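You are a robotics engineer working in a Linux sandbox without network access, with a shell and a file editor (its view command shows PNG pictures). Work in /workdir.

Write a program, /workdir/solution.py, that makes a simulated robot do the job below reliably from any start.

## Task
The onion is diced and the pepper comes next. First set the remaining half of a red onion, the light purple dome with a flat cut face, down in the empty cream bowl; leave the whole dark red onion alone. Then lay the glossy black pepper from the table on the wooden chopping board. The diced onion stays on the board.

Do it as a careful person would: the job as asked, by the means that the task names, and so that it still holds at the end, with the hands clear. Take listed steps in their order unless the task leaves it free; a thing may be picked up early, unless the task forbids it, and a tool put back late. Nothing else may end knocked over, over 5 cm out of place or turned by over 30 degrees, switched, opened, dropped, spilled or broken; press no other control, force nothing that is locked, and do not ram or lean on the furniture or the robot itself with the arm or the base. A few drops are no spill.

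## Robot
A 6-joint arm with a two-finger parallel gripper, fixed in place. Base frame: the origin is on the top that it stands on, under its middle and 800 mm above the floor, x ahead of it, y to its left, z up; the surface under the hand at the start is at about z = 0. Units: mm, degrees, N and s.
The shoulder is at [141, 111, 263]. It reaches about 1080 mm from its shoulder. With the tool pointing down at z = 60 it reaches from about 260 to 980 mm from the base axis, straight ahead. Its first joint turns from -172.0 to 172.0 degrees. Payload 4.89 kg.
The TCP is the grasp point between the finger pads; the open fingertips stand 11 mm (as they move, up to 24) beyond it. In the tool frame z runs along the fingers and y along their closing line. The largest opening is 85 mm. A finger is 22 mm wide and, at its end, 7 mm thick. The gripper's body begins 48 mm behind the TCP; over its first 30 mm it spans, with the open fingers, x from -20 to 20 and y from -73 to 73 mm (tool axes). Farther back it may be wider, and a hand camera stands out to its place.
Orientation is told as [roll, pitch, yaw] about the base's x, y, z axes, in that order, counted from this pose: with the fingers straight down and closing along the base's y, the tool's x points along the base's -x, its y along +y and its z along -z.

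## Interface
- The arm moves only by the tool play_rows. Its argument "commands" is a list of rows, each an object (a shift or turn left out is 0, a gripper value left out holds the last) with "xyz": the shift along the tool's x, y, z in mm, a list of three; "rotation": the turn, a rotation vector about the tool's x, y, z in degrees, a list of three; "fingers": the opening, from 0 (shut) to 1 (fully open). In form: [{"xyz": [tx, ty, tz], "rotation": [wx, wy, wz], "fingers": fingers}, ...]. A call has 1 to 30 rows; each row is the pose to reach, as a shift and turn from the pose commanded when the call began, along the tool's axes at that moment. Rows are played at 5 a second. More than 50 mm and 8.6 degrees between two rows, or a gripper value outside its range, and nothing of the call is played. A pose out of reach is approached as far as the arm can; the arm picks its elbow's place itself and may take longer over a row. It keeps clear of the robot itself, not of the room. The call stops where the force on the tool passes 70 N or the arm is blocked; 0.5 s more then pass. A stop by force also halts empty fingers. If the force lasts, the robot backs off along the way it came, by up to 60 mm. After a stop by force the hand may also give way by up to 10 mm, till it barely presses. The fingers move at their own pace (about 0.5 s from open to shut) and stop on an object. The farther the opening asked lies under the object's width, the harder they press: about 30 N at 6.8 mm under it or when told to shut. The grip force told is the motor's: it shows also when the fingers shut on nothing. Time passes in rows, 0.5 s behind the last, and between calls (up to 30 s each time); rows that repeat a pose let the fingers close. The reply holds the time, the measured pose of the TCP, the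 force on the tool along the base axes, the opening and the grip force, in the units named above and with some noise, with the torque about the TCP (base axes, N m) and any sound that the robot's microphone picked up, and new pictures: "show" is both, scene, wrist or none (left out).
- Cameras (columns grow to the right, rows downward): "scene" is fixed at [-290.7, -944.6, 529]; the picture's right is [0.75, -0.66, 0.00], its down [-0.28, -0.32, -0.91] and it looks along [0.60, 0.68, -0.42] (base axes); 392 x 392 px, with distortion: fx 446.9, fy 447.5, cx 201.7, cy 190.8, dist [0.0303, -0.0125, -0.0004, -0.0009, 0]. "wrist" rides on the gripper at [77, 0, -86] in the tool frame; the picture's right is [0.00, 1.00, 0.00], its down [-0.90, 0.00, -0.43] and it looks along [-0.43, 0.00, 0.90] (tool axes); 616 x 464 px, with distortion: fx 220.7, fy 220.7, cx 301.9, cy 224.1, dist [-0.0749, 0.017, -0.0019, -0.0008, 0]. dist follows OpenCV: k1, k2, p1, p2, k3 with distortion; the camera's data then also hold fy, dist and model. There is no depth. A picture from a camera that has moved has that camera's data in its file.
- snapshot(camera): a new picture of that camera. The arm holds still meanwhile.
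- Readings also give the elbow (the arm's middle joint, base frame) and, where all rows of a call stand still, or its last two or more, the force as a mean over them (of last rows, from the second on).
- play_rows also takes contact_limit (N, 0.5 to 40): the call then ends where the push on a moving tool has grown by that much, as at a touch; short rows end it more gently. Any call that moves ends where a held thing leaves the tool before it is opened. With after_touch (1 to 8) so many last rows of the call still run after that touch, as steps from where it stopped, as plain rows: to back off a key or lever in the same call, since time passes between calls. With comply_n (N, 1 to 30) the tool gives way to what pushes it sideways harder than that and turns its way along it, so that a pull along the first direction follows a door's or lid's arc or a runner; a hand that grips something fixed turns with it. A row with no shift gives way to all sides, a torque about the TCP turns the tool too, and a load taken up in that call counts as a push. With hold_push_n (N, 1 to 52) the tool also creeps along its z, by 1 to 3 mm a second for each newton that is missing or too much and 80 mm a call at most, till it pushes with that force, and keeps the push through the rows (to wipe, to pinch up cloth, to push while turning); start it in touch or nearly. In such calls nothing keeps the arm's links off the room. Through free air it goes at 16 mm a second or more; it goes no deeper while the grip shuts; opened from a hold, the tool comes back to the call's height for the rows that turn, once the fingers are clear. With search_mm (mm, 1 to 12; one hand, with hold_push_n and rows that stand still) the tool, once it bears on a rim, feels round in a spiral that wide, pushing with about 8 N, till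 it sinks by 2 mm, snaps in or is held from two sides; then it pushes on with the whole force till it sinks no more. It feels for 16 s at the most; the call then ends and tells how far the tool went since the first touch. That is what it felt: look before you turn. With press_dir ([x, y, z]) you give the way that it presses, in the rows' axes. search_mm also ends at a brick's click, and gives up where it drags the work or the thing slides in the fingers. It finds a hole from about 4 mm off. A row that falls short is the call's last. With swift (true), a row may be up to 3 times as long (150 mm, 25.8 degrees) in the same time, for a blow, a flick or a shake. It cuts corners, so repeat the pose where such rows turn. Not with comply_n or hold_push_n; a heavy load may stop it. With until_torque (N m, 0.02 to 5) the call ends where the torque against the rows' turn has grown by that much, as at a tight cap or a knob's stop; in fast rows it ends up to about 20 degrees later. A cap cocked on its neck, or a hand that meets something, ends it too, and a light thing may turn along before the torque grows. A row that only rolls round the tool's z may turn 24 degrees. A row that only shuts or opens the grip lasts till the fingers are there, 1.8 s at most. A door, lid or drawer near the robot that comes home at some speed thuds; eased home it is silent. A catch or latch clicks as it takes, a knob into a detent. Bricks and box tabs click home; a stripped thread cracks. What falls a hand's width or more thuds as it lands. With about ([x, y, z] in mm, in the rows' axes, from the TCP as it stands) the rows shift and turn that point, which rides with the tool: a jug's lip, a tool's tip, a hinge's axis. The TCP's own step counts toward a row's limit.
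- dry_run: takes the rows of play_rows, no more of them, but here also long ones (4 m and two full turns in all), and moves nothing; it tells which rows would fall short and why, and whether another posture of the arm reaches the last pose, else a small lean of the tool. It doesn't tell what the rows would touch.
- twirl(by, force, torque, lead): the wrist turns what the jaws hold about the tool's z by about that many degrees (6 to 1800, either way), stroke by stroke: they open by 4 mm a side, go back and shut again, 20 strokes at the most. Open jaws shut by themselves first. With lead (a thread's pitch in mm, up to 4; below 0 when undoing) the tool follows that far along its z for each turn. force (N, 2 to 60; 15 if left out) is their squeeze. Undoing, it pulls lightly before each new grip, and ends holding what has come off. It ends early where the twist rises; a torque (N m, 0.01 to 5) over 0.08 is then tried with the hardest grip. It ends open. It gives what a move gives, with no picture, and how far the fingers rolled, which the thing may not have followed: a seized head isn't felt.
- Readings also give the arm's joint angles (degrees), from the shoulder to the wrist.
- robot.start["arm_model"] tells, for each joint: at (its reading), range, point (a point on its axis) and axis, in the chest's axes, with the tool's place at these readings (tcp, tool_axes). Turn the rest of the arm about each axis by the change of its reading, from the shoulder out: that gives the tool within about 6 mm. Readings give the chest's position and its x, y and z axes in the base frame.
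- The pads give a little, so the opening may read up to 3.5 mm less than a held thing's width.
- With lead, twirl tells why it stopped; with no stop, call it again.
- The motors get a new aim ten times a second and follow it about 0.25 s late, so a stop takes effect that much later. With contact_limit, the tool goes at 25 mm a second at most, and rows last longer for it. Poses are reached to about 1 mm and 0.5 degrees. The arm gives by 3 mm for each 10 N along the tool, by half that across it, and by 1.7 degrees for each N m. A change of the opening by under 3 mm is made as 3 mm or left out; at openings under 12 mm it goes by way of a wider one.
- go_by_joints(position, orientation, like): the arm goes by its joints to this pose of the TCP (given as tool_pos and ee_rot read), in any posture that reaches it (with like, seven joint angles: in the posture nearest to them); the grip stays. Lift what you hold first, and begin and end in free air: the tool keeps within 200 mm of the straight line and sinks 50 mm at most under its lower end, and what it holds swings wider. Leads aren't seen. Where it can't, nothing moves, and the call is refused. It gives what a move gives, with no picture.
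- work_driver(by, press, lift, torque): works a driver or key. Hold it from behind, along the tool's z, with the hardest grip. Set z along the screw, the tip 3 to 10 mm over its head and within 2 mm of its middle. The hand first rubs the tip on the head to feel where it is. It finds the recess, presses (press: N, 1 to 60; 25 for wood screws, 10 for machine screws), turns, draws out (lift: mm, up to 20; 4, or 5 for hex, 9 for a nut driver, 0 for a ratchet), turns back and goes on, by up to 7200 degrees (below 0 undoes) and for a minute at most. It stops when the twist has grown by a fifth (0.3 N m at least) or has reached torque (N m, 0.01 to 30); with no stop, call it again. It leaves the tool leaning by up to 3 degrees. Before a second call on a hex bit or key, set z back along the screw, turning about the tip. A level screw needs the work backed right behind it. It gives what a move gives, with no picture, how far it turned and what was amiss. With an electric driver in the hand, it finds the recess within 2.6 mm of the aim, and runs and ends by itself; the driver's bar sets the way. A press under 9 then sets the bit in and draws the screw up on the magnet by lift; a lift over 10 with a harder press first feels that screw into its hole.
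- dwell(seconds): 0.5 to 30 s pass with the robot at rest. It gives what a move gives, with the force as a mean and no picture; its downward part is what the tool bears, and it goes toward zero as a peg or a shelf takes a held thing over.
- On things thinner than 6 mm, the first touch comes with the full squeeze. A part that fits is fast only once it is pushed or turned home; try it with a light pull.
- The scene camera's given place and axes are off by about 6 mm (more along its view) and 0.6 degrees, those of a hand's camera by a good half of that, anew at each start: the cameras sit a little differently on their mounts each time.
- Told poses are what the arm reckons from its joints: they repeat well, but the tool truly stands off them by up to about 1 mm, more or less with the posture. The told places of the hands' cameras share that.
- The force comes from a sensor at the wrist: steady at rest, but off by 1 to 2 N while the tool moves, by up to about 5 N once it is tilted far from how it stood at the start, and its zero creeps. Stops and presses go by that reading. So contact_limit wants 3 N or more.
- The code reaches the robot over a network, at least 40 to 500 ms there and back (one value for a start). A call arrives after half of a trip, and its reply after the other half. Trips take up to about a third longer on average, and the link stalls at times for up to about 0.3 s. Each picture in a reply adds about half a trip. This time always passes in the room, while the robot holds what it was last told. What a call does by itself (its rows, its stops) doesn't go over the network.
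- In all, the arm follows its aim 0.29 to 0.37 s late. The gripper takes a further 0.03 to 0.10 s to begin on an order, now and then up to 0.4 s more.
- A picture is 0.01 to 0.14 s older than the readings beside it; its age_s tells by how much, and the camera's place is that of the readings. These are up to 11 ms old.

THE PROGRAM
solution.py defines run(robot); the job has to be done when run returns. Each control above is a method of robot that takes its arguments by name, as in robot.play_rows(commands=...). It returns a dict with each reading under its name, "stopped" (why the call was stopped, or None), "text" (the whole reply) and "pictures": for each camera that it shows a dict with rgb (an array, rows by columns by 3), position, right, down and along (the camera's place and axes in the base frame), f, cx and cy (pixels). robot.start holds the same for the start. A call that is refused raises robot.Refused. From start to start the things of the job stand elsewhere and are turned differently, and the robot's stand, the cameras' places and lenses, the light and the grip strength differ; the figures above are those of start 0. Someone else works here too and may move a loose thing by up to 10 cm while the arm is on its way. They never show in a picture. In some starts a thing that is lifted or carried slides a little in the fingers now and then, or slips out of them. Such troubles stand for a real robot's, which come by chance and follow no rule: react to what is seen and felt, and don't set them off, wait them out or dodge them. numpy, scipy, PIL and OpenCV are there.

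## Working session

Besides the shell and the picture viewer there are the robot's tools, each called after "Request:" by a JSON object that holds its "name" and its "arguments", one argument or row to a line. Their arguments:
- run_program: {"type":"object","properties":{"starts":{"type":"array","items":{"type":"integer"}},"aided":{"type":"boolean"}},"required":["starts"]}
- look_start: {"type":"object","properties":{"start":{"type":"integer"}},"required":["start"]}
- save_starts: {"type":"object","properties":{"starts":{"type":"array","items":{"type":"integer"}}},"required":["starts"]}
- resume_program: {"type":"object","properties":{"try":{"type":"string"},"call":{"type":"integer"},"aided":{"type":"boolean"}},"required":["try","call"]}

Start 0 reads:
clock: 0.0
tool_pos: [506.4, -160.6, 375.9]
ee_rot: [0.0, 0.0, 0.0]
contact_force: [0.0, 0.0, 0.0]
moment: [0.0, 0.0, 0.0]
opening: 85.3
grasp_force: 0.0
joint angles: [-36.2, -4.2, 0.0, 104.3, 100.2, 90.0, -36.2]
elbow: [38.9, 24.2, 686.9]
chest position: [-0.1, 0.0, 263.0]
chest axes: [[1.0, 0.0, 0.0], [0.0, 1.0, 0.0], [0.0, 0.0, 1.0]]
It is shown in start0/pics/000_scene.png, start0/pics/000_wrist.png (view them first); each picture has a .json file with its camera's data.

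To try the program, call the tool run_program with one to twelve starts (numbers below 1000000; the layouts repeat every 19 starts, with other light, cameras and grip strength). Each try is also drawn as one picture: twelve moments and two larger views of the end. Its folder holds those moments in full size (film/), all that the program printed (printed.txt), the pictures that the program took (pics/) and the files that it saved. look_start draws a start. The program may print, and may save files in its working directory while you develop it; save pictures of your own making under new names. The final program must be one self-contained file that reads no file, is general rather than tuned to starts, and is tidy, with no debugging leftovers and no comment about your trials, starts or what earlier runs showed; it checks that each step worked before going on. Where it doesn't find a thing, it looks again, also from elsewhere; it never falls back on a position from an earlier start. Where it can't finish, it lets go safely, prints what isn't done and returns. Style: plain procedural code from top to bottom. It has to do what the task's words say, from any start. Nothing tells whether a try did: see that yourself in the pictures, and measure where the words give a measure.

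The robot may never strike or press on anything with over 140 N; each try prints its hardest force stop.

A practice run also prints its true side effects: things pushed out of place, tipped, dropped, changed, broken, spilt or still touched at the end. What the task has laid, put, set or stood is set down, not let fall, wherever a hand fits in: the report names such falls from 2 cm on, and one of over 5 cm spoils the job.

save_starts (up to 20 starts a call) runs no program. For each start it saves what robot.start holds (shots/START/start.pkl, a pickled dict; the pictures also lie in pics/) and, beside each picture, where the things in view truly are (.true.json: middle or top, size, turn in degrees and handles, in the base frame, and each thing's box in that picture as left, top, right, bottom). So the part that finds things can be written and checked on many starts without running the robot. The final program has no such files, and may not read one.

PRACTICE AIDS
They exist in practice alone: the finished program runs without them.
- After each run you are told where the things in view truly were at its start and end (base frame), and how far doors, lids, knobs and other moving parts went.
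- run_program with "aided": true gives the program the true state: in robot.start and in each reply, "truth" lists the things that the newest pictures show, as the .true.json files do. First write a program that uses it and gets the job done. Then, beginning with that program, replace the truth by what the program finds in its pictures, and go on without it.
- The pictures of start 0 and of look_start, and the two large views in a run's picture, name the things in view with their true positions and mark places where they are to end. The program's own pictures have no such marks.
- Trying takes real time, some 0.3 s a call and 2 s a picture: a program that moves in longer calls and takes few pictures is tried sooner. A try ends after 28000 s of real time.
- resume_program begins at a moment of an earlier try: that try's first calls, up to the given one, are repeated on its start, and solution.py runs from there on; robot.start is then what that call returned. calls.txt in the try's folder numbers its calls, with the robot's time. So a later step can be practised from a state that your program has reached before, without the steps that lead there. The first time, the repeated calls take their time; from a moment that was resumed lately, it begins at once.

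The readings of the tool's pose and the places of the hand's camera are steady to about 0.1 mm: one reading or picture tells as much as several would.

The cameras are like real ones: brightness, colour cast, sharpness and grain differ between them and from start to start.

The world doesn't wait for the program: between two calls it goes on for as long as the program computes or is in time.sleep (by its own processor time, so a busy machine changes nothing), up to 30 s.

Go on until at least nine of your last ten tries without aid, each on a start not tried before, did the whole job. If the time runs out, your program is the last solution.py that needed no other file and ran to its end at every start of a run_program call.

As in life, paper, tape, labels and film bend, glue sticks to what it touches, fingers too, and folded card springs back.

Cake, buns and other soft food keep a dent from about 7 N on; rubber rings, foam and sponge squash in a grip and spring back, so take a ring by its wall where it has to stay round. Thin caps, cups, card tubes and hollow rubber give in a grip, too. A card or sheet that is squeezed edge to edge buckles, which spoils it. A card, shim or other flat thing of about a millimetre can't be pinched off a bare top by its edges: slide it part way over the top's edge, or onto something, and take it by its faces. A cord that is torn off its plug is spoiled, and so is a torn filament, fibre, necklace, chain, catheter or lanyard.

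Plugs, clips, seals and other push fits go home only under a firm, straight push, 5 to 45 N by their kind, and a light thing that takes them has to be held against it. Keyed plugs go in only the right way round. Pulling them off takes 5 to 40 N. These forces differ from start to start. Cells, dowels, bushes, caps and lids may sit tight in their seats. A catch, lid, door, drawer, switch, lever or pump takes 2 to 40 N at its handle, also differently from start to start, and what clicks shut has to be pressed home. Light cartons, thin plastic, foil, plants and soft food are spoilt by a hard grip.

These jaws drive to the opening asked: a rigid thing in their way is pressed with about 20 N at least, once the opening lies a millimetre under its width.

```bash
cd /workdir; ls -laR . | head -50; cat start0/pics/*.json; nproc; free -g; python3 -c "import cv2, scipy, numpy; print(cv2.__version__, scipy.__version__, numpy.__version__)"; pip list 2>/dev/null
```

```text
.:
total 16
drwxr-xr-x  4 agent agent 4096 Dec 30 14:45 .
drwxr-xr-x 22 root  root  4096 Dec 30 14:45 ..
drwxr-xr-x  2 agent agent 4096 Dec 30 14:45 pics
drwxr-xr-x  3 agent agent 4096 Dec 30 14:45 start0

./pics:
total 8
drwxr-xr-x 2 agent agent 4096 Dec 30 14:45 .
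drwxr-xr-x 4 agent agent 4096 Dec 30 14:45 ..

./start0:
total 12
drwxr-xr-x 3 agent agent 4096 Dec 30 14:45 .
drwxr-xr-x 4 agent agent 4096 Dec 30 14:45 ..
drwxr-xr-x 2 agent agent 4096 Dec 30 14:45 pics

./start0/pics:
total 676
drwxr-xr-x 2 agent agent   4096 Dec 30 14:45 .
drwxr-xr-x 3 agent agent   4096 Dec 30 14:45 ..
-rw-r--r-- 1 agent agent    276 Jan  1  1970 000_scene.json
-rw-r--r-- 1 agent agent 242169 Jan  1  1970 000_scene.png
-rw-r--r-- 1 agent agent    272 Jan  1  1970 000_wrist.json
-rw-r--r-- 1 agent agent 426777 Jan  1  1970 000_wrist.png
{"position": [-290.7, -944.6, 529.0], "right": [0.7526, -0.6585, 0.0], "down": [-0.2788, -0.3186, -0.906], "along": [0.5965, 0.6818, -0.4234], "f": 446.9, "cx": 201.7, "cy": 190.8, "fy": 447.5, "dist": [0.0303, -0.0125, -0.0004, -0.0009, 0], "model": "radial", "age_s": 0.045}{"position": [429.7, -161.0, 462.2], "right": [0.0005, 1.0, 0.0003], "down": [0.9024, -0.0006, 0.4309], "along": [0.4309, 0.0001, -0.9024], "f": 220.7, "cx": 301.9, "cy": 224.1, "fy": 220.7, "dist": [-0.0749, 0.017, -0.0019, -0.0008, 0], "model": "radial", "age_s": 0.024}2
               total        used        free      shared  buff/cache   available
Mem:               3           0           3           0           0           3
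Swap:              0           0           0
4.12.0 1.16.1 2.3.5
```

View /workdir/start0/pics/000_scene.png

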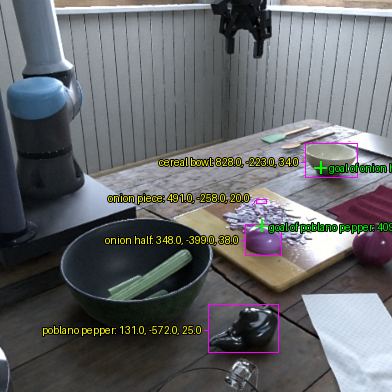

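View /workdir/start0/pics/000_wrist.png

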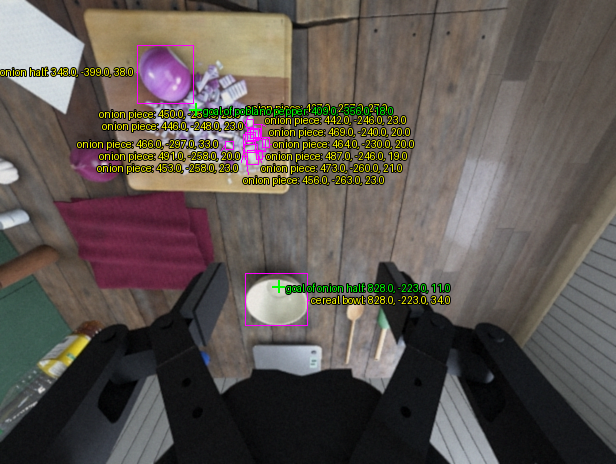

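Request:
{"name": "save_starts", "arguments": {
  "starts": [0,1,2,3,4,5,6,7,8,9,10,11,12,13,14,15,16,17,18]
}}

```text
shots/0: start.pkl, pics/000_scene.true.json, pics/000_wrist.true.json
shots/1: start.pkl, pics/000_scene.true.json, pics/000_wrist.true.json
shots/2: start.pkl, pics/000_scene.true.json, pics/000_wrist.true.json
shots/3: start.pkl, pics/000_scene.true.json, pics/000_wrist.true.json
shots/4: start.pkl, pics/000_scene.true.json, pics/000_wrist.true.json
shots/5: start.pkl, pics/000_scene.true.json, pics/000_wrist.true.json
shots/6: start.pkl, pics/000_scene.true.json, pics/000_wrist.true.json
shots/7: start.pkl, pics/000_scene.true.json, pics/000_wrist.true.json
shots/8: start.pkl, pics/000_scene.true.json, pics/000_wrist.true.json
shots/9: start.pkl, pics/000_scene.true.json, pics/000_wrist.true.json
shots/10: start.pkl, pics/000_scene.true.json, pics/000_wrist.true.json
shots/11: start.pkl, pics/000_scene.true.json, pics/000_wrist.true.json
shots/12: start.pkl, pics/000_scene.true.json, pics/000_wrist.true.json
shots/13: start.pkl, pics/000_scene.true.json, pics/000_wrist.true.json
shots/14: start.pkl, pics/000_scene.true.json, pics/000_wrist.true.json
shots/15: start.pkl, pics/000_scene.true.json, pics/000_wrist.true.json
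shots/16: start.pkl, pics/000_scene.true.json, pics/000_wrist.true.json
shots/17: start.pkl, pics/000_scene.true.json, pics/000_wrist.true.json
shots/18: start.pkl, pics/000_scene.true.json, pics/000_wrist.true.json
```

```bash
cd /workdir; ls -R shots/0; cat shots/0/pics/*.true.json; python3 -c "
import pickle
d=pickle.load(open('shots/0/start.pkl','rb'))
for k,v in d.items():
    if k=='pictures':
        for c,p in v.items():
            print(c,{a:(b.shape if hasattr(b,'shape') and b.ndim>1 else b) for a,b in p.items()})
    else: print(k,':',v)
"
```

```text
shots/0:
pics
start.pkl

shots/0/pics:
000_scene.json
000_scene.png
000_scene.true.json
000_wrist.json
000_wrist.png
000_wrist.true.json
{"time_s": 0.0, "things": [{"name": "onion half", "centre": [348.0, -399.0, 38.0], "size": [76.0, 85.0, 41.0], "yaw": 131.0, "tilt": 0, "foot_top_z": [18.0, 59.0], "box": [245, 224, 281, 255]}, {"name": "cereal bowl", "centre": [828.0, -223.0, 34.0], "size": [150.0, 148.0, 68.0], "yaw": -8.0, "tilt": 0, "foot_top_z": [0.0, 68.0], "box": [305, 143, 357, 177]}, {"name": "poblano pepper", "centre": [131.0, -572.0, 25.0], "size": [136.0, 63.0, 51.0], "yaw": 3.0, "tilt": 4, "foot_top_z": [-3.0, 54.0], "box": [208, 304, 278, 352]}, {"name": "chopping board", "top": [409.0, -356.0, 18.0], "size": [280.0, 320.0], "yaw": -180.0}, {"name": "onion piece", "centre": [464.0, -230.0, 20.0], "size": [10.0, 17.0, 3.0], "yaw": 125.0, "tilt": 0, "foot_top_z": [18.0, 21.0]}, {"name": "onion piece", "centre": [487.0, -246.0, 19.0], "size": [15.0, 18.0, 3.0], "yaw": 139.0, "tilt": 0, "foot_top_z": [18.0, 21.0]}, {"name": "onion piece", "centre": [469.0, -240.0, 20.0], "size": [17.0, 23.0, 3.0], "yaw": -41.0, "tilt": 0, "foot_top_z": [18.0, 21.0]}, {"name": "onion piece", "centre": [446.0, -248.0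, 23.0], "size": [21.0, 19.0, 9.0], "yaw": -180.0, "tilt": 0, "foot_top_z": [18.0, 27.0]}, {"name": "onion piece", "centre": [491.0, -258.0, 20.0], "size": [25.0, 27.0, 4.0], "yaw": -43.0, "tilt": 0, "foot_top_z": [18.0, 22.0], "box": [256, 199, 266, 203]}, {"name": "onion piece", "centre": [442.0, -246.0, 23.0], "size": [24.0, 16.0, 9.0], "yaw": -180.0, "tilt": 0, "foot_top_z": [18.0, 27.0]}, {"name": "onion piece", "centre": [450.0, -253.0, 23.0], "size": [20.0, 19.0, 9.0], "yaw": -180.0, "tilt": 0, "foot_top_z": [18.0, 27.0]}, {"name": "onion piece", "centre": [473.0, -260.0, 21.0], "size": [16.0, 27.0, 5.0], "yaw": 180.0, "tilt": 0, "foot_top_z": [18.0, 23.0]}, {"name": "onion piece", "centre": [427.0, -257.0, 27.0], "size": [16.0, 14.0, 4.0], "yaw": 180.0, "tilt": 23, "foot_top_z": [22.0, 32.0]}, {"name": "onion piece", "centre": [453.0, -258.0, 23.0], "size": [18.0, 17.0, 9.0], "yaw": -180.0, "tilt": 0, "foot_top_z": [18.0, 27.0]}, {"name": "onion piece", "centre": [456.0, -263.0, 23.0], "size": [18.0, 17.0, 9.0], "yaw": -180.0, "tilt": 0, "foot_top_z": [18.0, 27.0]}, {"name": "onion piece", "centre": [466.0, -297.0, 33.0], "size": [16.0, 12.0, 4.0], "yaw": -175.0, "tilt": 12, "foot_top_z": [29.0, 36.0]}]}{"time_s": 0.0, "things": [{"name": "onion half", "centre": [348.0, -399.0, 38.0], "size": [76.0, 85.0, 41.0], "yaw": 131.0, "tilt": 0, "foot_top_z": [18.0, 59.0], "box": [137, 45, 193, 103]}, {"name": "cereal bowl", "centre": [828.0, -223.0, 34.0], "size": [150.0, 148.0, 68.0], "yaw": -8.0, "tilt": 0, "foot_top_z": [0.0, 68.0], "box": [245, 273, 307, 325]}, {"name": "poblano pepper", "centre": [131.0, -572.0, 25.0], "size": [136.0, 63.0, 51.0], "yaw": 3.0, "tilt": 4, "foot_top_z": [-3.0, 54.0]}, {"name": "chopping board", "top": [409.0, -356.0, 18.0], "size": [280.0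, 320.0], "yaw": -180.0}, {"name": "onion piece", "centre": [464.0, -230.0, 20.0], "size": [10.0, 17.0, 3.0], "yaw": 125.0, "tilt": 0, "foot_top_z": [18.0, 21.0], "box": [262, 137, 269, 147]}, {"name": "onion piece", "centre": [487.0, -246.0, 19.0], "size": [15.0, 18.0, 3.0], "yaw": 139.0, "tilt": 0, "foot_top_z": [18.0, 21.0], "box": [256, 150, 262, 159]}, {"name": "onion piece", "centre": [469.0, -240.0, 20.0], "size": [17.0, 23.0, 3.0], "yaw": -41.0, "tilt": 0, "foot_top_z": [18.0, 21.0], "box": [255, 139, 265, 151]}, {"name": "onion piece", "centre": [446.0, -248.0, 23.0], "size": [21.0, 19.0, 9.0], "yaw": -180.0, "tilt": 0, "foot_top_z": [18.0, 27.0], "box": [250, 128, 260, 138]}, {"name": "onion piece", "centre": [491.0, -258.0, 20.0], "size": [25.0, 27.0, 4.0], "yaw": -43.0, "tilt": 0, "foot_top_z": [18.0, 22.0], "box": [247, 150, 258, 164]}, {"name": "onion piece", "centre": [442.0, -246.0, 23.0], "size": [24.0, 16.0, 9.0], "yaw": -180.0, "tilt": 0, "foot_top_z": [18.0, 27.0], "box": [253, 124, 261, 137]}, {"name": "onion piece", "centre": [450.0, -253.0, 23.0], "size": [20.0, 19.0, 9.0], "yaw": -180.0, "tilt": 0, "foot_top_z": [18.0, 27.0], "box": [247, 129, 258, 140]}, {"name": "onion piece", "centre": [473.0, -260.0, 21.0], "size": [16.0, 27.0, 5.0], "yaw": 180.0, "tilt": 0, "foot_top_z": [18.0, 23.0], "box": [244, 144, 257, 152]}, {"name": "onion piece", "centre": [427.0, -257.0, 27.0], "size": [16.0, 14.0, 4.0], "yaw": 180.0, "tilt": 23, "foot_top_z": [22.0, 32.0], "box": [246, 119, 253, 127]}, {"name": "onion piece", "centre": [453.0, -258.0, 23.0], "size": [18.0, 17.0, 9.0], "yaw": -180.0, "tilt": 0, "foot_top_z": [18.0, 27.0], "box": [245, 132, 255, 141]}, {"name": "onion piece", "centre": [456.0, -263.0, 23.0], "size": [18.0, 17.0, 9.0], "yaw": -180.0, "tilt":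 0, "foot_top_z": [18.0, 27.0], "box": [243, 134, 253, 144]}, {"name": "onion piece", "centre": [466.0, -297.0, 33.0], "size": [16.0, 12.0, 4.0], "yaw": -175.0, "tilt": 12, "foot_top_z": [29.0, 36.0], "box": [225, 141, 233, 149]}]}stopped : None
text : clock: 0.0
tool_pos: [506.4, -160.6, 375.9]
ee_rot: [0.0, 0.0, 0.0]
contact_force: [0.0, 0.0, 0.0]
moment: [0.0, 0.0, 0.0]
opening: 85.3
grasp_force: 0.0
joint angles: [-36.2, -4.2, 0.0, 104.3, 100.2, 90.0, -36.2]
elbow: [38.9, 24.2, 686.9]
chest position: [-0.1, 0.0, 263.0]
chest axes: [[1.0, 0.0, 0.0], [0.0, 1.0, 0.0], [0.0, 0.0, 1.0]]
clock : 0.0
tool_pos : [506.4, -160.6, 375.9]
ee_rot : [0.0, 0.0, 0.0]
contact_force : [0.0, 0.0, 0.0]
moment : [0.0, 0.0, 0.0]
opening : 85.3
grasp_force : 0.0
joint angles : [-36.2, -4.2, 0.0, 104.3, 100.2, 90.0, -36.2]
elbow : [38.9, 24.2, 686.9]
chest position : [-0.1, 0.0, 263.0]
chest axes : [[1.0, 0.0, 0.0], [0.0, 1.0, 0.0], [0.0, 0.0, 1.0]]
scene {'position': array([-290.7, -944.6,  529. ]), 'right': array([ 0.7526, -0.6585,  0.    ]), 'down': array([-0.2788, -0.3186, -0.906 ]), 'along': array([ 0.5965,  0.6818, -0.4234]), 'f': 446.9, 'cx': 201.7, 'cy': 190.8, 'fy': 447.5, 'dist': array([ 0.0303, -0.0125, -0.0004, -0.0009,  0.    ]), 'model': 'radial', 'age_s': 0.045, 'rgb': (392, 392, 3)}
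wrist {'position': array([ 429.7, -161. ,  462.2]), 'right': array([5.e-04, 1.e+00, 3.e-04]), 'down': array([ 9.024e-01, -6.000e-04,  4.309e-01]), 'along': array([ 4.309e-01,  1.000e-04, -9.024e-01]), 'f': 220.7, 'cx': 301.9, 'cy': 224.1, 'fy': 220.7, 'dist': array([-0.0749,  0.017 , -0.0019, -0.0008,  0.    ]), 'model': 'radial', 'age_s': 0.024, 'rgb': (464, 616, 3)}
arm_model : {'at': [-36.2, -4.15, 0.0, 104.31, 100.16, 90.0, -36.21], 'range': [[-170.0, 170.0], [-95.0, 112.0], [0.0, 0.0], [2.0, 164.0], [-66.0, 273.0], [-170.0, 170.0], [-175.0, 175.0]], 'point': [[60.0, 0.0, 0.0], [141.5, 111.4, 0.0], [141.5, 111.4, 0.0], [39.3, 23.8, 423.9], [350.7, -204.0, 354.8], [425.7, -101.6, 354.8], [506.4, -160.6, 254.8]], 'axis': [[0.0, 0.0, 1.0], [0.5906, 0.807, 0.0], [0.0, 0.0, 0.0], [0.5906, 0.807, 0.0], [-0.5906, -0.807, 0.0], [-0.807, 0.5906, -0.0001], [0.0001, 0.0, -1.0]], 'slides': [False, False, False, False, False, False, False], 'tcp': [506.4, -160.6, 112.8], 'tool_axes': [[-1.0, -0.0002, -0.0001], [-0.0002, 1.0, 0.0], [0.0001, 0.0, -1.0]]}
```

```bash
cd /workdir; mkdir -p dev; cat > dev/summ.py <<'E'
import pickle, json, numpy as np, cv2
for s in range(19):
    d=pickle.load(open(f'shots/{s}/start.pkl','rb'))
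    t=json.load(open(f'shots/{s}/pics/000_scene.true.json'))['things']
    t2=json.load(open(f'shots/{s}/pics/000_wrist.true.json'))['things']
    print(s,d['tool_pos'],d['ee_rot'],d['chest position'],'scene',d['pictures']['scene']['position'],d['pictures']['scene']['f'],d['pictures']['scene']['rgb'].shape,d['pictures']['wrist']['f'],d['pictures']['wrist']['rgb'].shape, d['opening'])
    for a in t:
        if a['name']!='onion piece':
            w=[b for b in t2 if b['name']==a['name']]
            print('    ',a['name'],a.get('centre',a.get('top')),a['size'],a['yaw'],a.get('tilt'),a.get('foot_top_z'),'S' if 'box' in a else '-', 'W' if w and 'box' in w[0] else '-')
    p=np.array([a['centre'] for a in t if a['name']=='onion piece']); print('     pieces',len(p),p.mean(0).round() if len(p) else None)
ims=[pickle.load(open(f'shots/{s}/start.pkl','rb'))['pictures'] for s in range(19)]
def sheet(l,n,name):
    l=list(l)
    while len(l)%n: l.append(np.zeros_like(l[0]))
    cv2.imwrite(name,np.vstack([np.hstack(l[i:i+n]) for i in range(0,len(l),n)])[:,:,::-1])
sheet([cv2.resize(i['scene']['rgb'],(392,392)) for i in ims[:10]],4,'dev/sc0.png')
sheet([cv2.resize(i['scene']['rgb'],(392,392)) for i in ims[10:]],3,'dev/sc1.png')
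sheet([cv2.resize(i['wrist']['rgb'],(616,464)) for i in ims[:9]],3,'dev/wr0.png')
sheet([cv2.resize(i['wrist']['rgb'],(616,464)) for i in ims[9:18]],3,'dev/wr1.png')
E
python3 dev/summ.py
```

```text
0 [506.4, -160.6, 375.9] [0.0, 0.0, 0.0] [-0.1, 0.0, 263.0] scene [-290.7 -944.6  529. ] 446.9 (392, 392, 3) 220.7 (464, 616, 3) 85.3
     onion half [348.0, -399.0, 38.0] [76.0, 85.0, 41.0] 131.0 0 [18.0, 59.0] S W
     cereal bowl [828.0, -223.0, 34.0] [150.0, 148.0, 68.0] -8.0 0 [0.0, 68.0] S W
     poblano pepper [131.0, -572.0, 25.0] [136.0, 63.0, 51.0] 3.0 4 [-3.0, 54.0] S -
     chopping board [409.0, -356.0, 18.0] [280.0, 320.0] -180.0 None None - -
     pieces 12 [ 460. -255.   23.]
1 [501.6, -202.1, 378.9] [0.0, -0.1, 0.0] [-0.0, 0.2, 263.1] scene [1390.2 -709.1  555.3] 368.2 (392, 392, 3) 220.7 (464, 616, 3) 85.2
     onion half [398.0, -350.0, 38.0] [76.0, 85.0, 41.0] 131.0 0 [18.0, 59.0] S W
     cereal bowl [943.0, -186.0, 34.0] [150.0, 148.0, 68.0] -60.0 0 [0.0, 68.0] S W
     poblano pepper [298.0, -491.0, 26.0] [136.0, 63.0, 51.0] -179.0 1 [-1.0, 52.0] S W
     chopping board [459.0, -306.0, 18.0] [280.0, 320.0] 180.0 None None - -
     pieces 12 [ 477. -242.   32.]
2 [590.2, -92.9, 303.7] [0.0, 0.0, -0.1] [0.0, -0.2, 263.1] scene [ 1095.  -1497.8   509.3] 445.5 (392, 392, 3) 220.7 (464, 616, 3) 85.2
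     onion half [498.0, -449.0, 38.0] [76.0, 85.0, 41.0] 131.0 0 [18.0, 59.0] S W
     cereal bowl [843.0, -37.0, 34.0] [150.0, 148.0, 68.0] 178.0 0 [0.0, 68.0] S W
     poblano pepper [300.0, -641.0, 25.0] [136.0, 63.0, 51.0] 105.0 4 [-3.0, 54.0] S -
     chopping board [559.0, -406.0, 18.0] [280.0, 320.0] -180.0 None None - -
     pieces 12 [ 598. -299.   23.]
3 [304.0, -334.2, 285.0] [0.0, 0.0, 0.0] [-0.1, 0.1, 263.0] scene [1480.8  -32.2  395.1] 498.8 (392, 392, 3) 220.7 (464, 616, 3) 85.1
     onion half [448.0, -399.0, 38.0] [76.0, 85.0, 41.0] 131.0 0 [18.0, 59.0] S W
     cereal bowl [907.0, -227.0, 34.0] [150.0, 148.0, 68.0] -58.0 0 [0.0, 68.0] S W
     poblano pepper [451.0, -769.0, 25.0] [136.0, 63.0, 51.0] -68.0 4 [-3.0, 54.0] S W
     chopping board [509.0, -356.0, 18.0] [280.0, 320.0] -180.0 None None - -
     celery stick [167.0, -368.0, 38.0] [200.0, 34.0, 21.0] 178.0 11 [8.0, 68.0] - W
     enamel bowl [156.0, -371.0, 49.0] [254.0, 254.0, 99.0] -180.0 0 [0.0, 99.0] S W
     pieces 10 [ 460. -314.   24.]
4 [468.3, -122.7, 312.0] [0.0, 0.0, 0.0] [0.1, 0.1, 262.9] scene [415.7 632.2 482.6] 358.4 (392, 392, 3) 220.7 (464, 616, 3) 85.3
     onion half [448.0, -399.0, 38.0] [76.0, 85.0, 41.0] 131.0 0 [18.0, 59.0] S W
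     cereal bowl [728.0, -40.0, 34.0] [150.0, 148.0, 68.0] -164.0 0 [0.0, 68.0] S W
     poblano pepper [349.0, -541.0, 26.0] [136.0, 63.0, 51.0] -179.0 1 [-1.0, 52.0] S W
     chopping board [509.0, -356.0, 18.0] [280.0, 320.0] -180.0 None None - -
     pieces 12 [ 511. -265.   26.]
5 [527.3, -63.0, 314.1] [0.0, 0.0, 0.0] [0.1, -0.1, 262.9] scene [ 1025.1 -1186.9   497.3] 326.8 (392, 392, 3) 220.7 (464, 616, 3) 85.2
     onion half [548.0, -349.0, 38.0] [76.0, 85.0, 41.0] 131.0 0 [18.0, 59.0] S W
     cereal bowl [1006.0, -125.0, 34.0] [150.0, 148.0, 68.0] 115.0 0 [0.0, 68.0] S W
     poblano pepper [409.0, -547.0, 25.0] [136.0, 63.0, 51.0] -170.0 4 [-3.0, 54.0] S W
     chopping board [609.0, -306.0, 18.0] [280.0, 320.0] -180.0 None None - -
     pieces 12 [ 594. -224.   26.]
6 [189.1, -618.3, 367.5] [0.0, 0.0, 0.0] [0.2, -0.1, 262.8] scene [1401.8   82.   584.2] 394.0 (392, 392, 3) 220.7 (464, 616, 3) 85.2
     onion half [498.0, -449.0, 38.0] [76.0, 85.0, 41.0] 131.0 0 [18.0, 59.0] S W
     cereal bowl [992.0, -294.0, 34.0] [150.0, 148.0, 68.0] -154.0 0 [0.0, 68.0] S W
     poblano pepper [399.0, -591.0, 26.0] [136.0, 63.0, 51.0] -179.0 1 [-1.0, 52.0] S W
     chopping board [559.0, -406.0, 18.0] [280.0, 320.0] -180.0 None None - -
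     measuring jug [80.0, -760.0, 73.0] [173.0, 120.0, 145.0] 20.0 0 [0.0, 145.0] S W
     enamel bowl [206.0, -421.0, 49.0] [254.0, 254.0, 99.0] -180.0 0 [0.0, 99.0] S W
     celery stick [217.0, -418.0, 38.0] [200.0, 34.0, 21.0] 178.0 11 [8.0, 68.0] - W
     celery stick [203.0, -466.0, 8.0] [85.0, 22.0, 8.0] -179.0 0 [4.0, 12.0] - W
     celery stick [198.0, -438.0, 8.0] [105.0, 24.0, 9.0] 179.0 0 [4.0, 13.0] - W
     celery stick [206.0, -370.0, 8.0] [70.0, 22.0, 8.0] 178.0 0 [4.0, 12.0] - WTraceback (most recent call last):
  File "/workdir/dev/summ.py", line 10, in <module>
    print('    ',a['name'],a.get('centre',a.get('top')),a['size'],a['yaw'],a.get('tilt'),a.get('foot_top_z'),'S' if 'box' in a else '-', 'W' if w and 'box' in w[0] else '-')
                                                        ~^^^^^^^^
KeyError: 'size'
```

View /workdir/dev/sc0.png

```text
The path /workdir/dev/sc0.png does not exist. Please provide a valid path.
```

View /workdir/dev/wr0.png

```text
The path /workdir/dev/wr0.png does not exist. Please provide a valid path.
```

```bash
cd /workdir; sed -i "s/a\['size'\],a\['yaw'\]/a.get('size'),a.get('yaw')/; s/if a\['name'\]!='onion piece':/if a['name'] not in ('onion piece','celery stick') and s>=6:/" dev/summ.py; python3 dev/summ.py
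```

```text
0 [506.4, -160.6, 375.9] [0.0, 0.0, 0.0] [-0.1, 0.0, 263.0] scene [-290.7 -944.6  529. ] 446.9 (392, 392, 3) 220.7 (464, 616, 3) 85.3
     pieces 12 [ 460. -255.   23.]
1 [501.6, -202.1, 378.9] [0.0, -0.1, 0.0] [-0.0, 0.2, 263.1] scene [1390.2 -709.1  555.3] 368.2 (392, 392, 3) 220.7 (464, 616, 3) 85.2
     pieces 12 [ 477. -242.   32.]
2 [590.2, -92.9, 303.7] [0.0, 0.0, -0.1] [0.0, -0.2, 263.1] scene [ 1095.  -1497.8   509.3] 445.5 (392, 392, 3) 220.7 (464, 616, 3) 85.2
     pieces 12 [ 598. -299.   23.]
3 [304.0, -334.2, 285.0] [0.0, 0.0, 0.0] [-0.1, 0.1, 263.0] scene [1480.8  -32.2  395.1] 498.8 (392, 392, 3) 220.7 (464, 616, 3) 85.1
     pieces 10 [ 460. -314.   24.]
4 [468.3, -122.7, 312.0] [0.0, 0.0, 0.0] [0.1, 0.1, 262.9] scene [415.7 632.2 482.6] 358.4 (392, 392, 3) 220.7 (464, 616, 3) 85.3
     pieces 12 [ 511. -265.   26.]
5 [527.3, -63.0, 314.1] [0.0, 0.0, 0.0] [0.1, -0.1, 262.9] scene [ 1025.1 -1186.9   497.3] 326.8 (392, 392, 3) 220.7 (464, 616, 3) 85.2
     pieces 12 [ 594. -224.   26.]
6 [189.1, -618.3, 367.5] [0.0, 0.0, 0.0] [0.2, -0.1, 262.8] scene [1401.8   82.   584.2] 394.0 (392, 392, 3) 220.7 (464, 616, 3) 85.2
     onion half [498.0, -449.0, 38.0] [76.0, 85.0, 41.0] 131.0 0 [18.0, 59.0] S W
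     cereal bowl [992.0, -294.0, 34.0] [150.0, 148.0, 68.0] -154.0 0 [0.0, 68.0] S W
     poblano pepper [399.0, -591.0, 26.0] [136.0, 63.0, 51.0] -179.0 1 [-1.0, 52.0] S W
     chopping board [559.0, -406.0, 18.0] [280.0, 320.0] -180.0 None None - -
     measuring jug [80.0, -760.0, 73.0] [173.0, 120.0, 145.0] 20.0 0 [0.0, 145.0] S W
     enamel bowl [206.0, -421.0, 49.0] [254.0, 254.0, 99.0] -180.0 0 [0.0, 99.0] S W
     paper towel [411.0, -750.0, 2.0] None None None None S W
     casserole lid [-170.0, -520.0, 135.0] [245.0, 245.0, 60.0] -100.0 0 [104.0, 165.0] S -
     pieces 0 None
7 [629.3, 114.9, 327.9] [-0.1, 0.1, -0.1] [0.0, 0.2, 263.1] scene [1407.3 -331.6  581.3] 348.2 (392, 392, 3) 220.7 (464, 616, 3) 85.1
     onion half [448.0, -450.0, 38.0] [76.0, 85.0, 41.0] 131.0 0 [18.0, 59.0] S -
     cereal bowl [780.0, 0.0, 34.0] [150.0, 148.0, 68.0] -33.0 0 [0.0, 68.0] S W
     poblano pepper [348.0, -591.0, 26.0] [136.0, 63.0, 51.0] -179.0 1 [-1.0, 52.0] S -
     chopping board [509.0, -406.0, 18.0] [280.0, 320.0] 180.0 None None - -
     pieces 0 None
8 [387.1, -429.2, 297.3] [0.0, 0.0, 0.0] [-0.1, 0.0, 263.0] scene [1500.6  440.   647.4] 534.3 (392, 392, 3) 220.7 (464, 616, 3) 85.2
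     onion half [448.0, -449.0, 38.0] [76.0, 85.0, 41.0] 131.0 0 [18.0, 59.0] S W
     cereal bowl [727.0, -10.0, 34.0] [150.0, 148.0, 68.0] 29.0 0 [0.0, 68.0] S W
     poblano pepper [274.0, -683.0, 25.0] [136.0, 63.0, 51.0] 80.0 4 [-3.0, 54.0] S W
     chopping board [509.0, -406.0, 18.0] [280.0, 320.0] -180.0 None None - -
     pieces 12 [ 469. -385.   26.]
9 [578.4, 14.2, 354.8] [0.0, -0.1, 0.0] [-0.2, -0.0, 263.0] scene [1302.5  335.4  561.7] 403.4 (392, 392, 3) 220.7 (464, 616, 3) 85.1
     onion half [498.0, -399.0, 38.0] [76.0, 85.0, 41.0] 131.0 0 [18.0, 59.0] S W
     cereal bowl [909.0, 6.0, 34.0] [150.0, 148.0, 68.0] 174.0 0 [0.0, 68.0] S W
     poblano pepper [321.0, -588.0, 25.0] [136.0, 63.0, 51.0] 173.0 4 [-3.0, 54.0] S -
     chopping board [559.0, -356.0, 18.0] [280.0, 320.0] -180.0 None None - -
     pieces 12 [ 592. -252.   23.]
10 [459.5, 0.6, 373.8] [-0.1, -0.1, 0.0] [0.0, -0.1, 262.9] scene [1462.1 -225.4  456.4] 349.5 (392, 392, 3) 220.7 (464, 616, 3) 85.2
     onion half [635.0, -1.0, 38.0] [76.0, 85.0, 41.0] 176.0 0 [18.0, 59.0] S W
     cereal bowl [786.0, 451.0, 34.0] [150.0, 148.0, 68.0] -32.0 0 [0.0, 68.0] S W
     poblano pepper [665.0, -172.0, 26.0] [136.0, 63.0, 51.0] -134.0 1 [-1.0, 52.0] S W
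     chopping board [647.0, 73.0, 18.0] [280.0, 320.0] -135.0 None None - -
     pieces 11 [582.  91.  26.]
11 [388.4, -228.7, 336.0] [0.0, 0.0, 0.0] [-0.2, 0.1, 262.9] scene [1483.2 -559.   362. ] 315.1 (392, 392, 3) 220.7 (464, 616, 3) 85.0
     onion half [548.0, -349.0, 38.0] [76.0, 85.0, 41.0] 131.0 0 [18.0, 59.0] S W
     cereal bowl [849.0, 35.0, 34.0] [150.0, 148.0, 68.0] -152.0 0 [0.0, 68.0] S W
     poblano pepper [362.0, -559.0, 25.0] [136.0, 63.0, 51.0] 2.0 4 [-3.0, 54.0] S W
     chopping board [609.0, -306.0, 18.0] [280.0, 320.0] -180.0 None None - -
     enamel bowl [256.0, -321.0, 49.0] [254.0, 254.0, 99.0] -180.0 0 [0.0, 99.0] S W
     pieces 9 [ 572. -247.   25.]
12 [252.9, -431.9, 366.9] [0.0, 0.0, 0.0] [0.1, 0.1, 263.0] scene [1401.5 -267.6  428.3] 530.2 (392, 392, 3) 220.7 (464, 616, 3) 85.1
     onion half [448.0, -449.0, 38.0] [76.0, 85.0, 41.0] 131.0 0 [18.0, 59.0] S W
     cereal bowl [793.0, -209.0, 34.0] [150.0, 148.0, 68.0] 35.0 0 [0.0, 68.0] S W
     poblano pepper [349.0, -591.0, 26.0] [136.0, 63.0, 51.0] -179.0 1 [-1.0, 52.0] S W
     chopping board [509.0, -406.0, 18.0] [280.0, 320.0] -180.0 None None - -
     enamel bowl [156.0, -421.0, 49.0] [254.0, 254.0, 99.0] -180.0 0 [0.0, 99.0] S W
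     pieces 7 [ 478. -380.   29.]
13 [531.1, -270.9, 343.4] [0.0, 0.0, 0.0] [-0.1, 0.1, 263.0] scene [1349.2 -388.9  516.5] 367.9 (392, 392, 3) 220.7 (464, 616, 3) 85.1
     onion half [398.0, -449.0, 38.0] [76.0, 85.0, 41.0] 131.0 0 [18.0, 59.0] S W
     cereal bowl [746.0, -73.0, 34.0] [150.0, 148.0, 68.0] -17.0 0 [0.0, 68.0] S W
     poblano pepper [299.0, -591.0, 26.0] [136.0, 63.0, 51.0] -179.0 1 [-1.0, 52.0] S W
     chopping board [459.0, -406.0, 18.0] [280.0, 320.0] -180.0 None None - -
     pieces 12 [ 496. -323.   29.]
14 [444.2, -113.0, 332.3] [0.0, 0.0, 0.0] [-0.0, 0.0, 262.9] scene [1362.7 -169.3  594. ] 412.0 (392, 392, 3) 220.7 (464, 616, 3) 85.3
     onion half [398.0, -399.0, 38.0] [76.0, 85.0, 41.0] 131.0 0 [18.0, 59.0] S W
     cereal bowl [877.0, -266.0, 34.0] [150.0, 148.0, 68.0] -173.0 0 [0.0, 68.0] S W
     poblano pepper [217.0, -624.0, 25.0] [136.0, 63.0, 51.0] -133.0 4 [-3.0, 54.0] S W
     chopping board [459.0, -356.0, 18.0] [280.0, 320.0] -180.0 None None - -
     pieces 12 [ 477. -257.   24.]
15 [444.6, -308.3, 370.8] [0.1, 0.1, 0.2] [-0.1, 0.0, 263.1] scene [1337.7  105.5  458.6] 464.4 (392, 392, 3) 220.7 (464, 616, 3) 85.1
     onion half [448.0, -399.0, 38.0] [76.0, 85.0, 41.0] 131.0 0 [18.0, 59.0] S W
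     cereal bowl [884.0, -258.0, 34.0] [150.0, 148.0, 68.0] -126.0 0 [0.0, 68.0] S W
     poblano pepper [243.0, -594.0, 25.0] [136.0, 63.0, 51.0] -4.0 4 [-3.0, 54.0] S W
     chopping board [509.0, -356.0, 18.0] [280.0, 320.0] -180.0 None None - -
     pieces 12 [ 494. -314.   32.]
16 [514.5, -36.0, 284.3] [0.0, 0.0, 0.0] [0.0, -0.1, 262.9] scene [1421.8  126.2  602.3] 419.7 (392, 392, 3) 220.7 (464, 616, 3) 85.3
     onion half [498.0, -399.0, 38.0] [76.0, 85.0, 41.0] 131.0 0 [18.0, 59.0] S W
     cereal bowl [881.0, 14.0, 34.0] [150.0, 148.0, 68.0] 158.0 0 [0.0, 68.0] S W
     poblano pepper [262.0, -668.0, 25.0] [136.0, 63.0, 51.0] -56.0 4 [-3.0, 54.0] S -
     chopping board [559.0, -356.0, 18.0] [280.0, 320.0] -180.0 None None - -
     pieces 12 [ 580. -251.   23.]
17 [354.9, -264.2, 381.4] [0.0, 0.0, 0.0] [0.0, -0.2, 263.0] scene [  631.9 -1380.    384.9] 332.5 (392, 392, 3) 220.7 (464, 616, 3) 85.3
     onion half [398.0, -449.0, 38.0] [76.0, 85.0, 41.0] 131.0 0 [18.0, 59.0] S W
     cereal bowl [813.0, -286.0, 34.0] [150.0, 148.0, 68.0] 21.0 0 [0.0, 68.0] S W
     poblano pepper [187.0, -674.0, 25.0] [136.0, 63.0, 51.0] -138.0 4 [-3.0, 54.0] S W
     chopping board [459.0, -406.0, 18.0] [280.0, 320.0] -180.0 None None - -
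     pieces 12 [ 436. -336.   28.]
18 [497.9, 51.0, 279.9] [-0.1, 0.1, 0.0] [-0.1, 0.0, 263.0] scene [ -176.8 -1122.3   560.3] 394.4 (392, 392, 3) 220.7 (464, 616, 3) 85.3
     onion half [348.0, -449.0, 38.0] [76.0, 85.0, 41.0] 131.0 0 [18.0, 59.0] S W
     cereal bowl [689.0, -49.0, 34.0] [150.0, 148.0, 68.0] 96.0 0 [0.0, 68.0] S W
     poblano pepper [117.0, -686.0, 25.0] [136.0, 63.0, 51.0] 110.0 4 [-3.0, 54.0] S -
     chopping board [409.0, -406.0, 18.0] [280.0, 320.0] -180.0 None None - -
     pieces 12 [ 472. -291.   21.]
```

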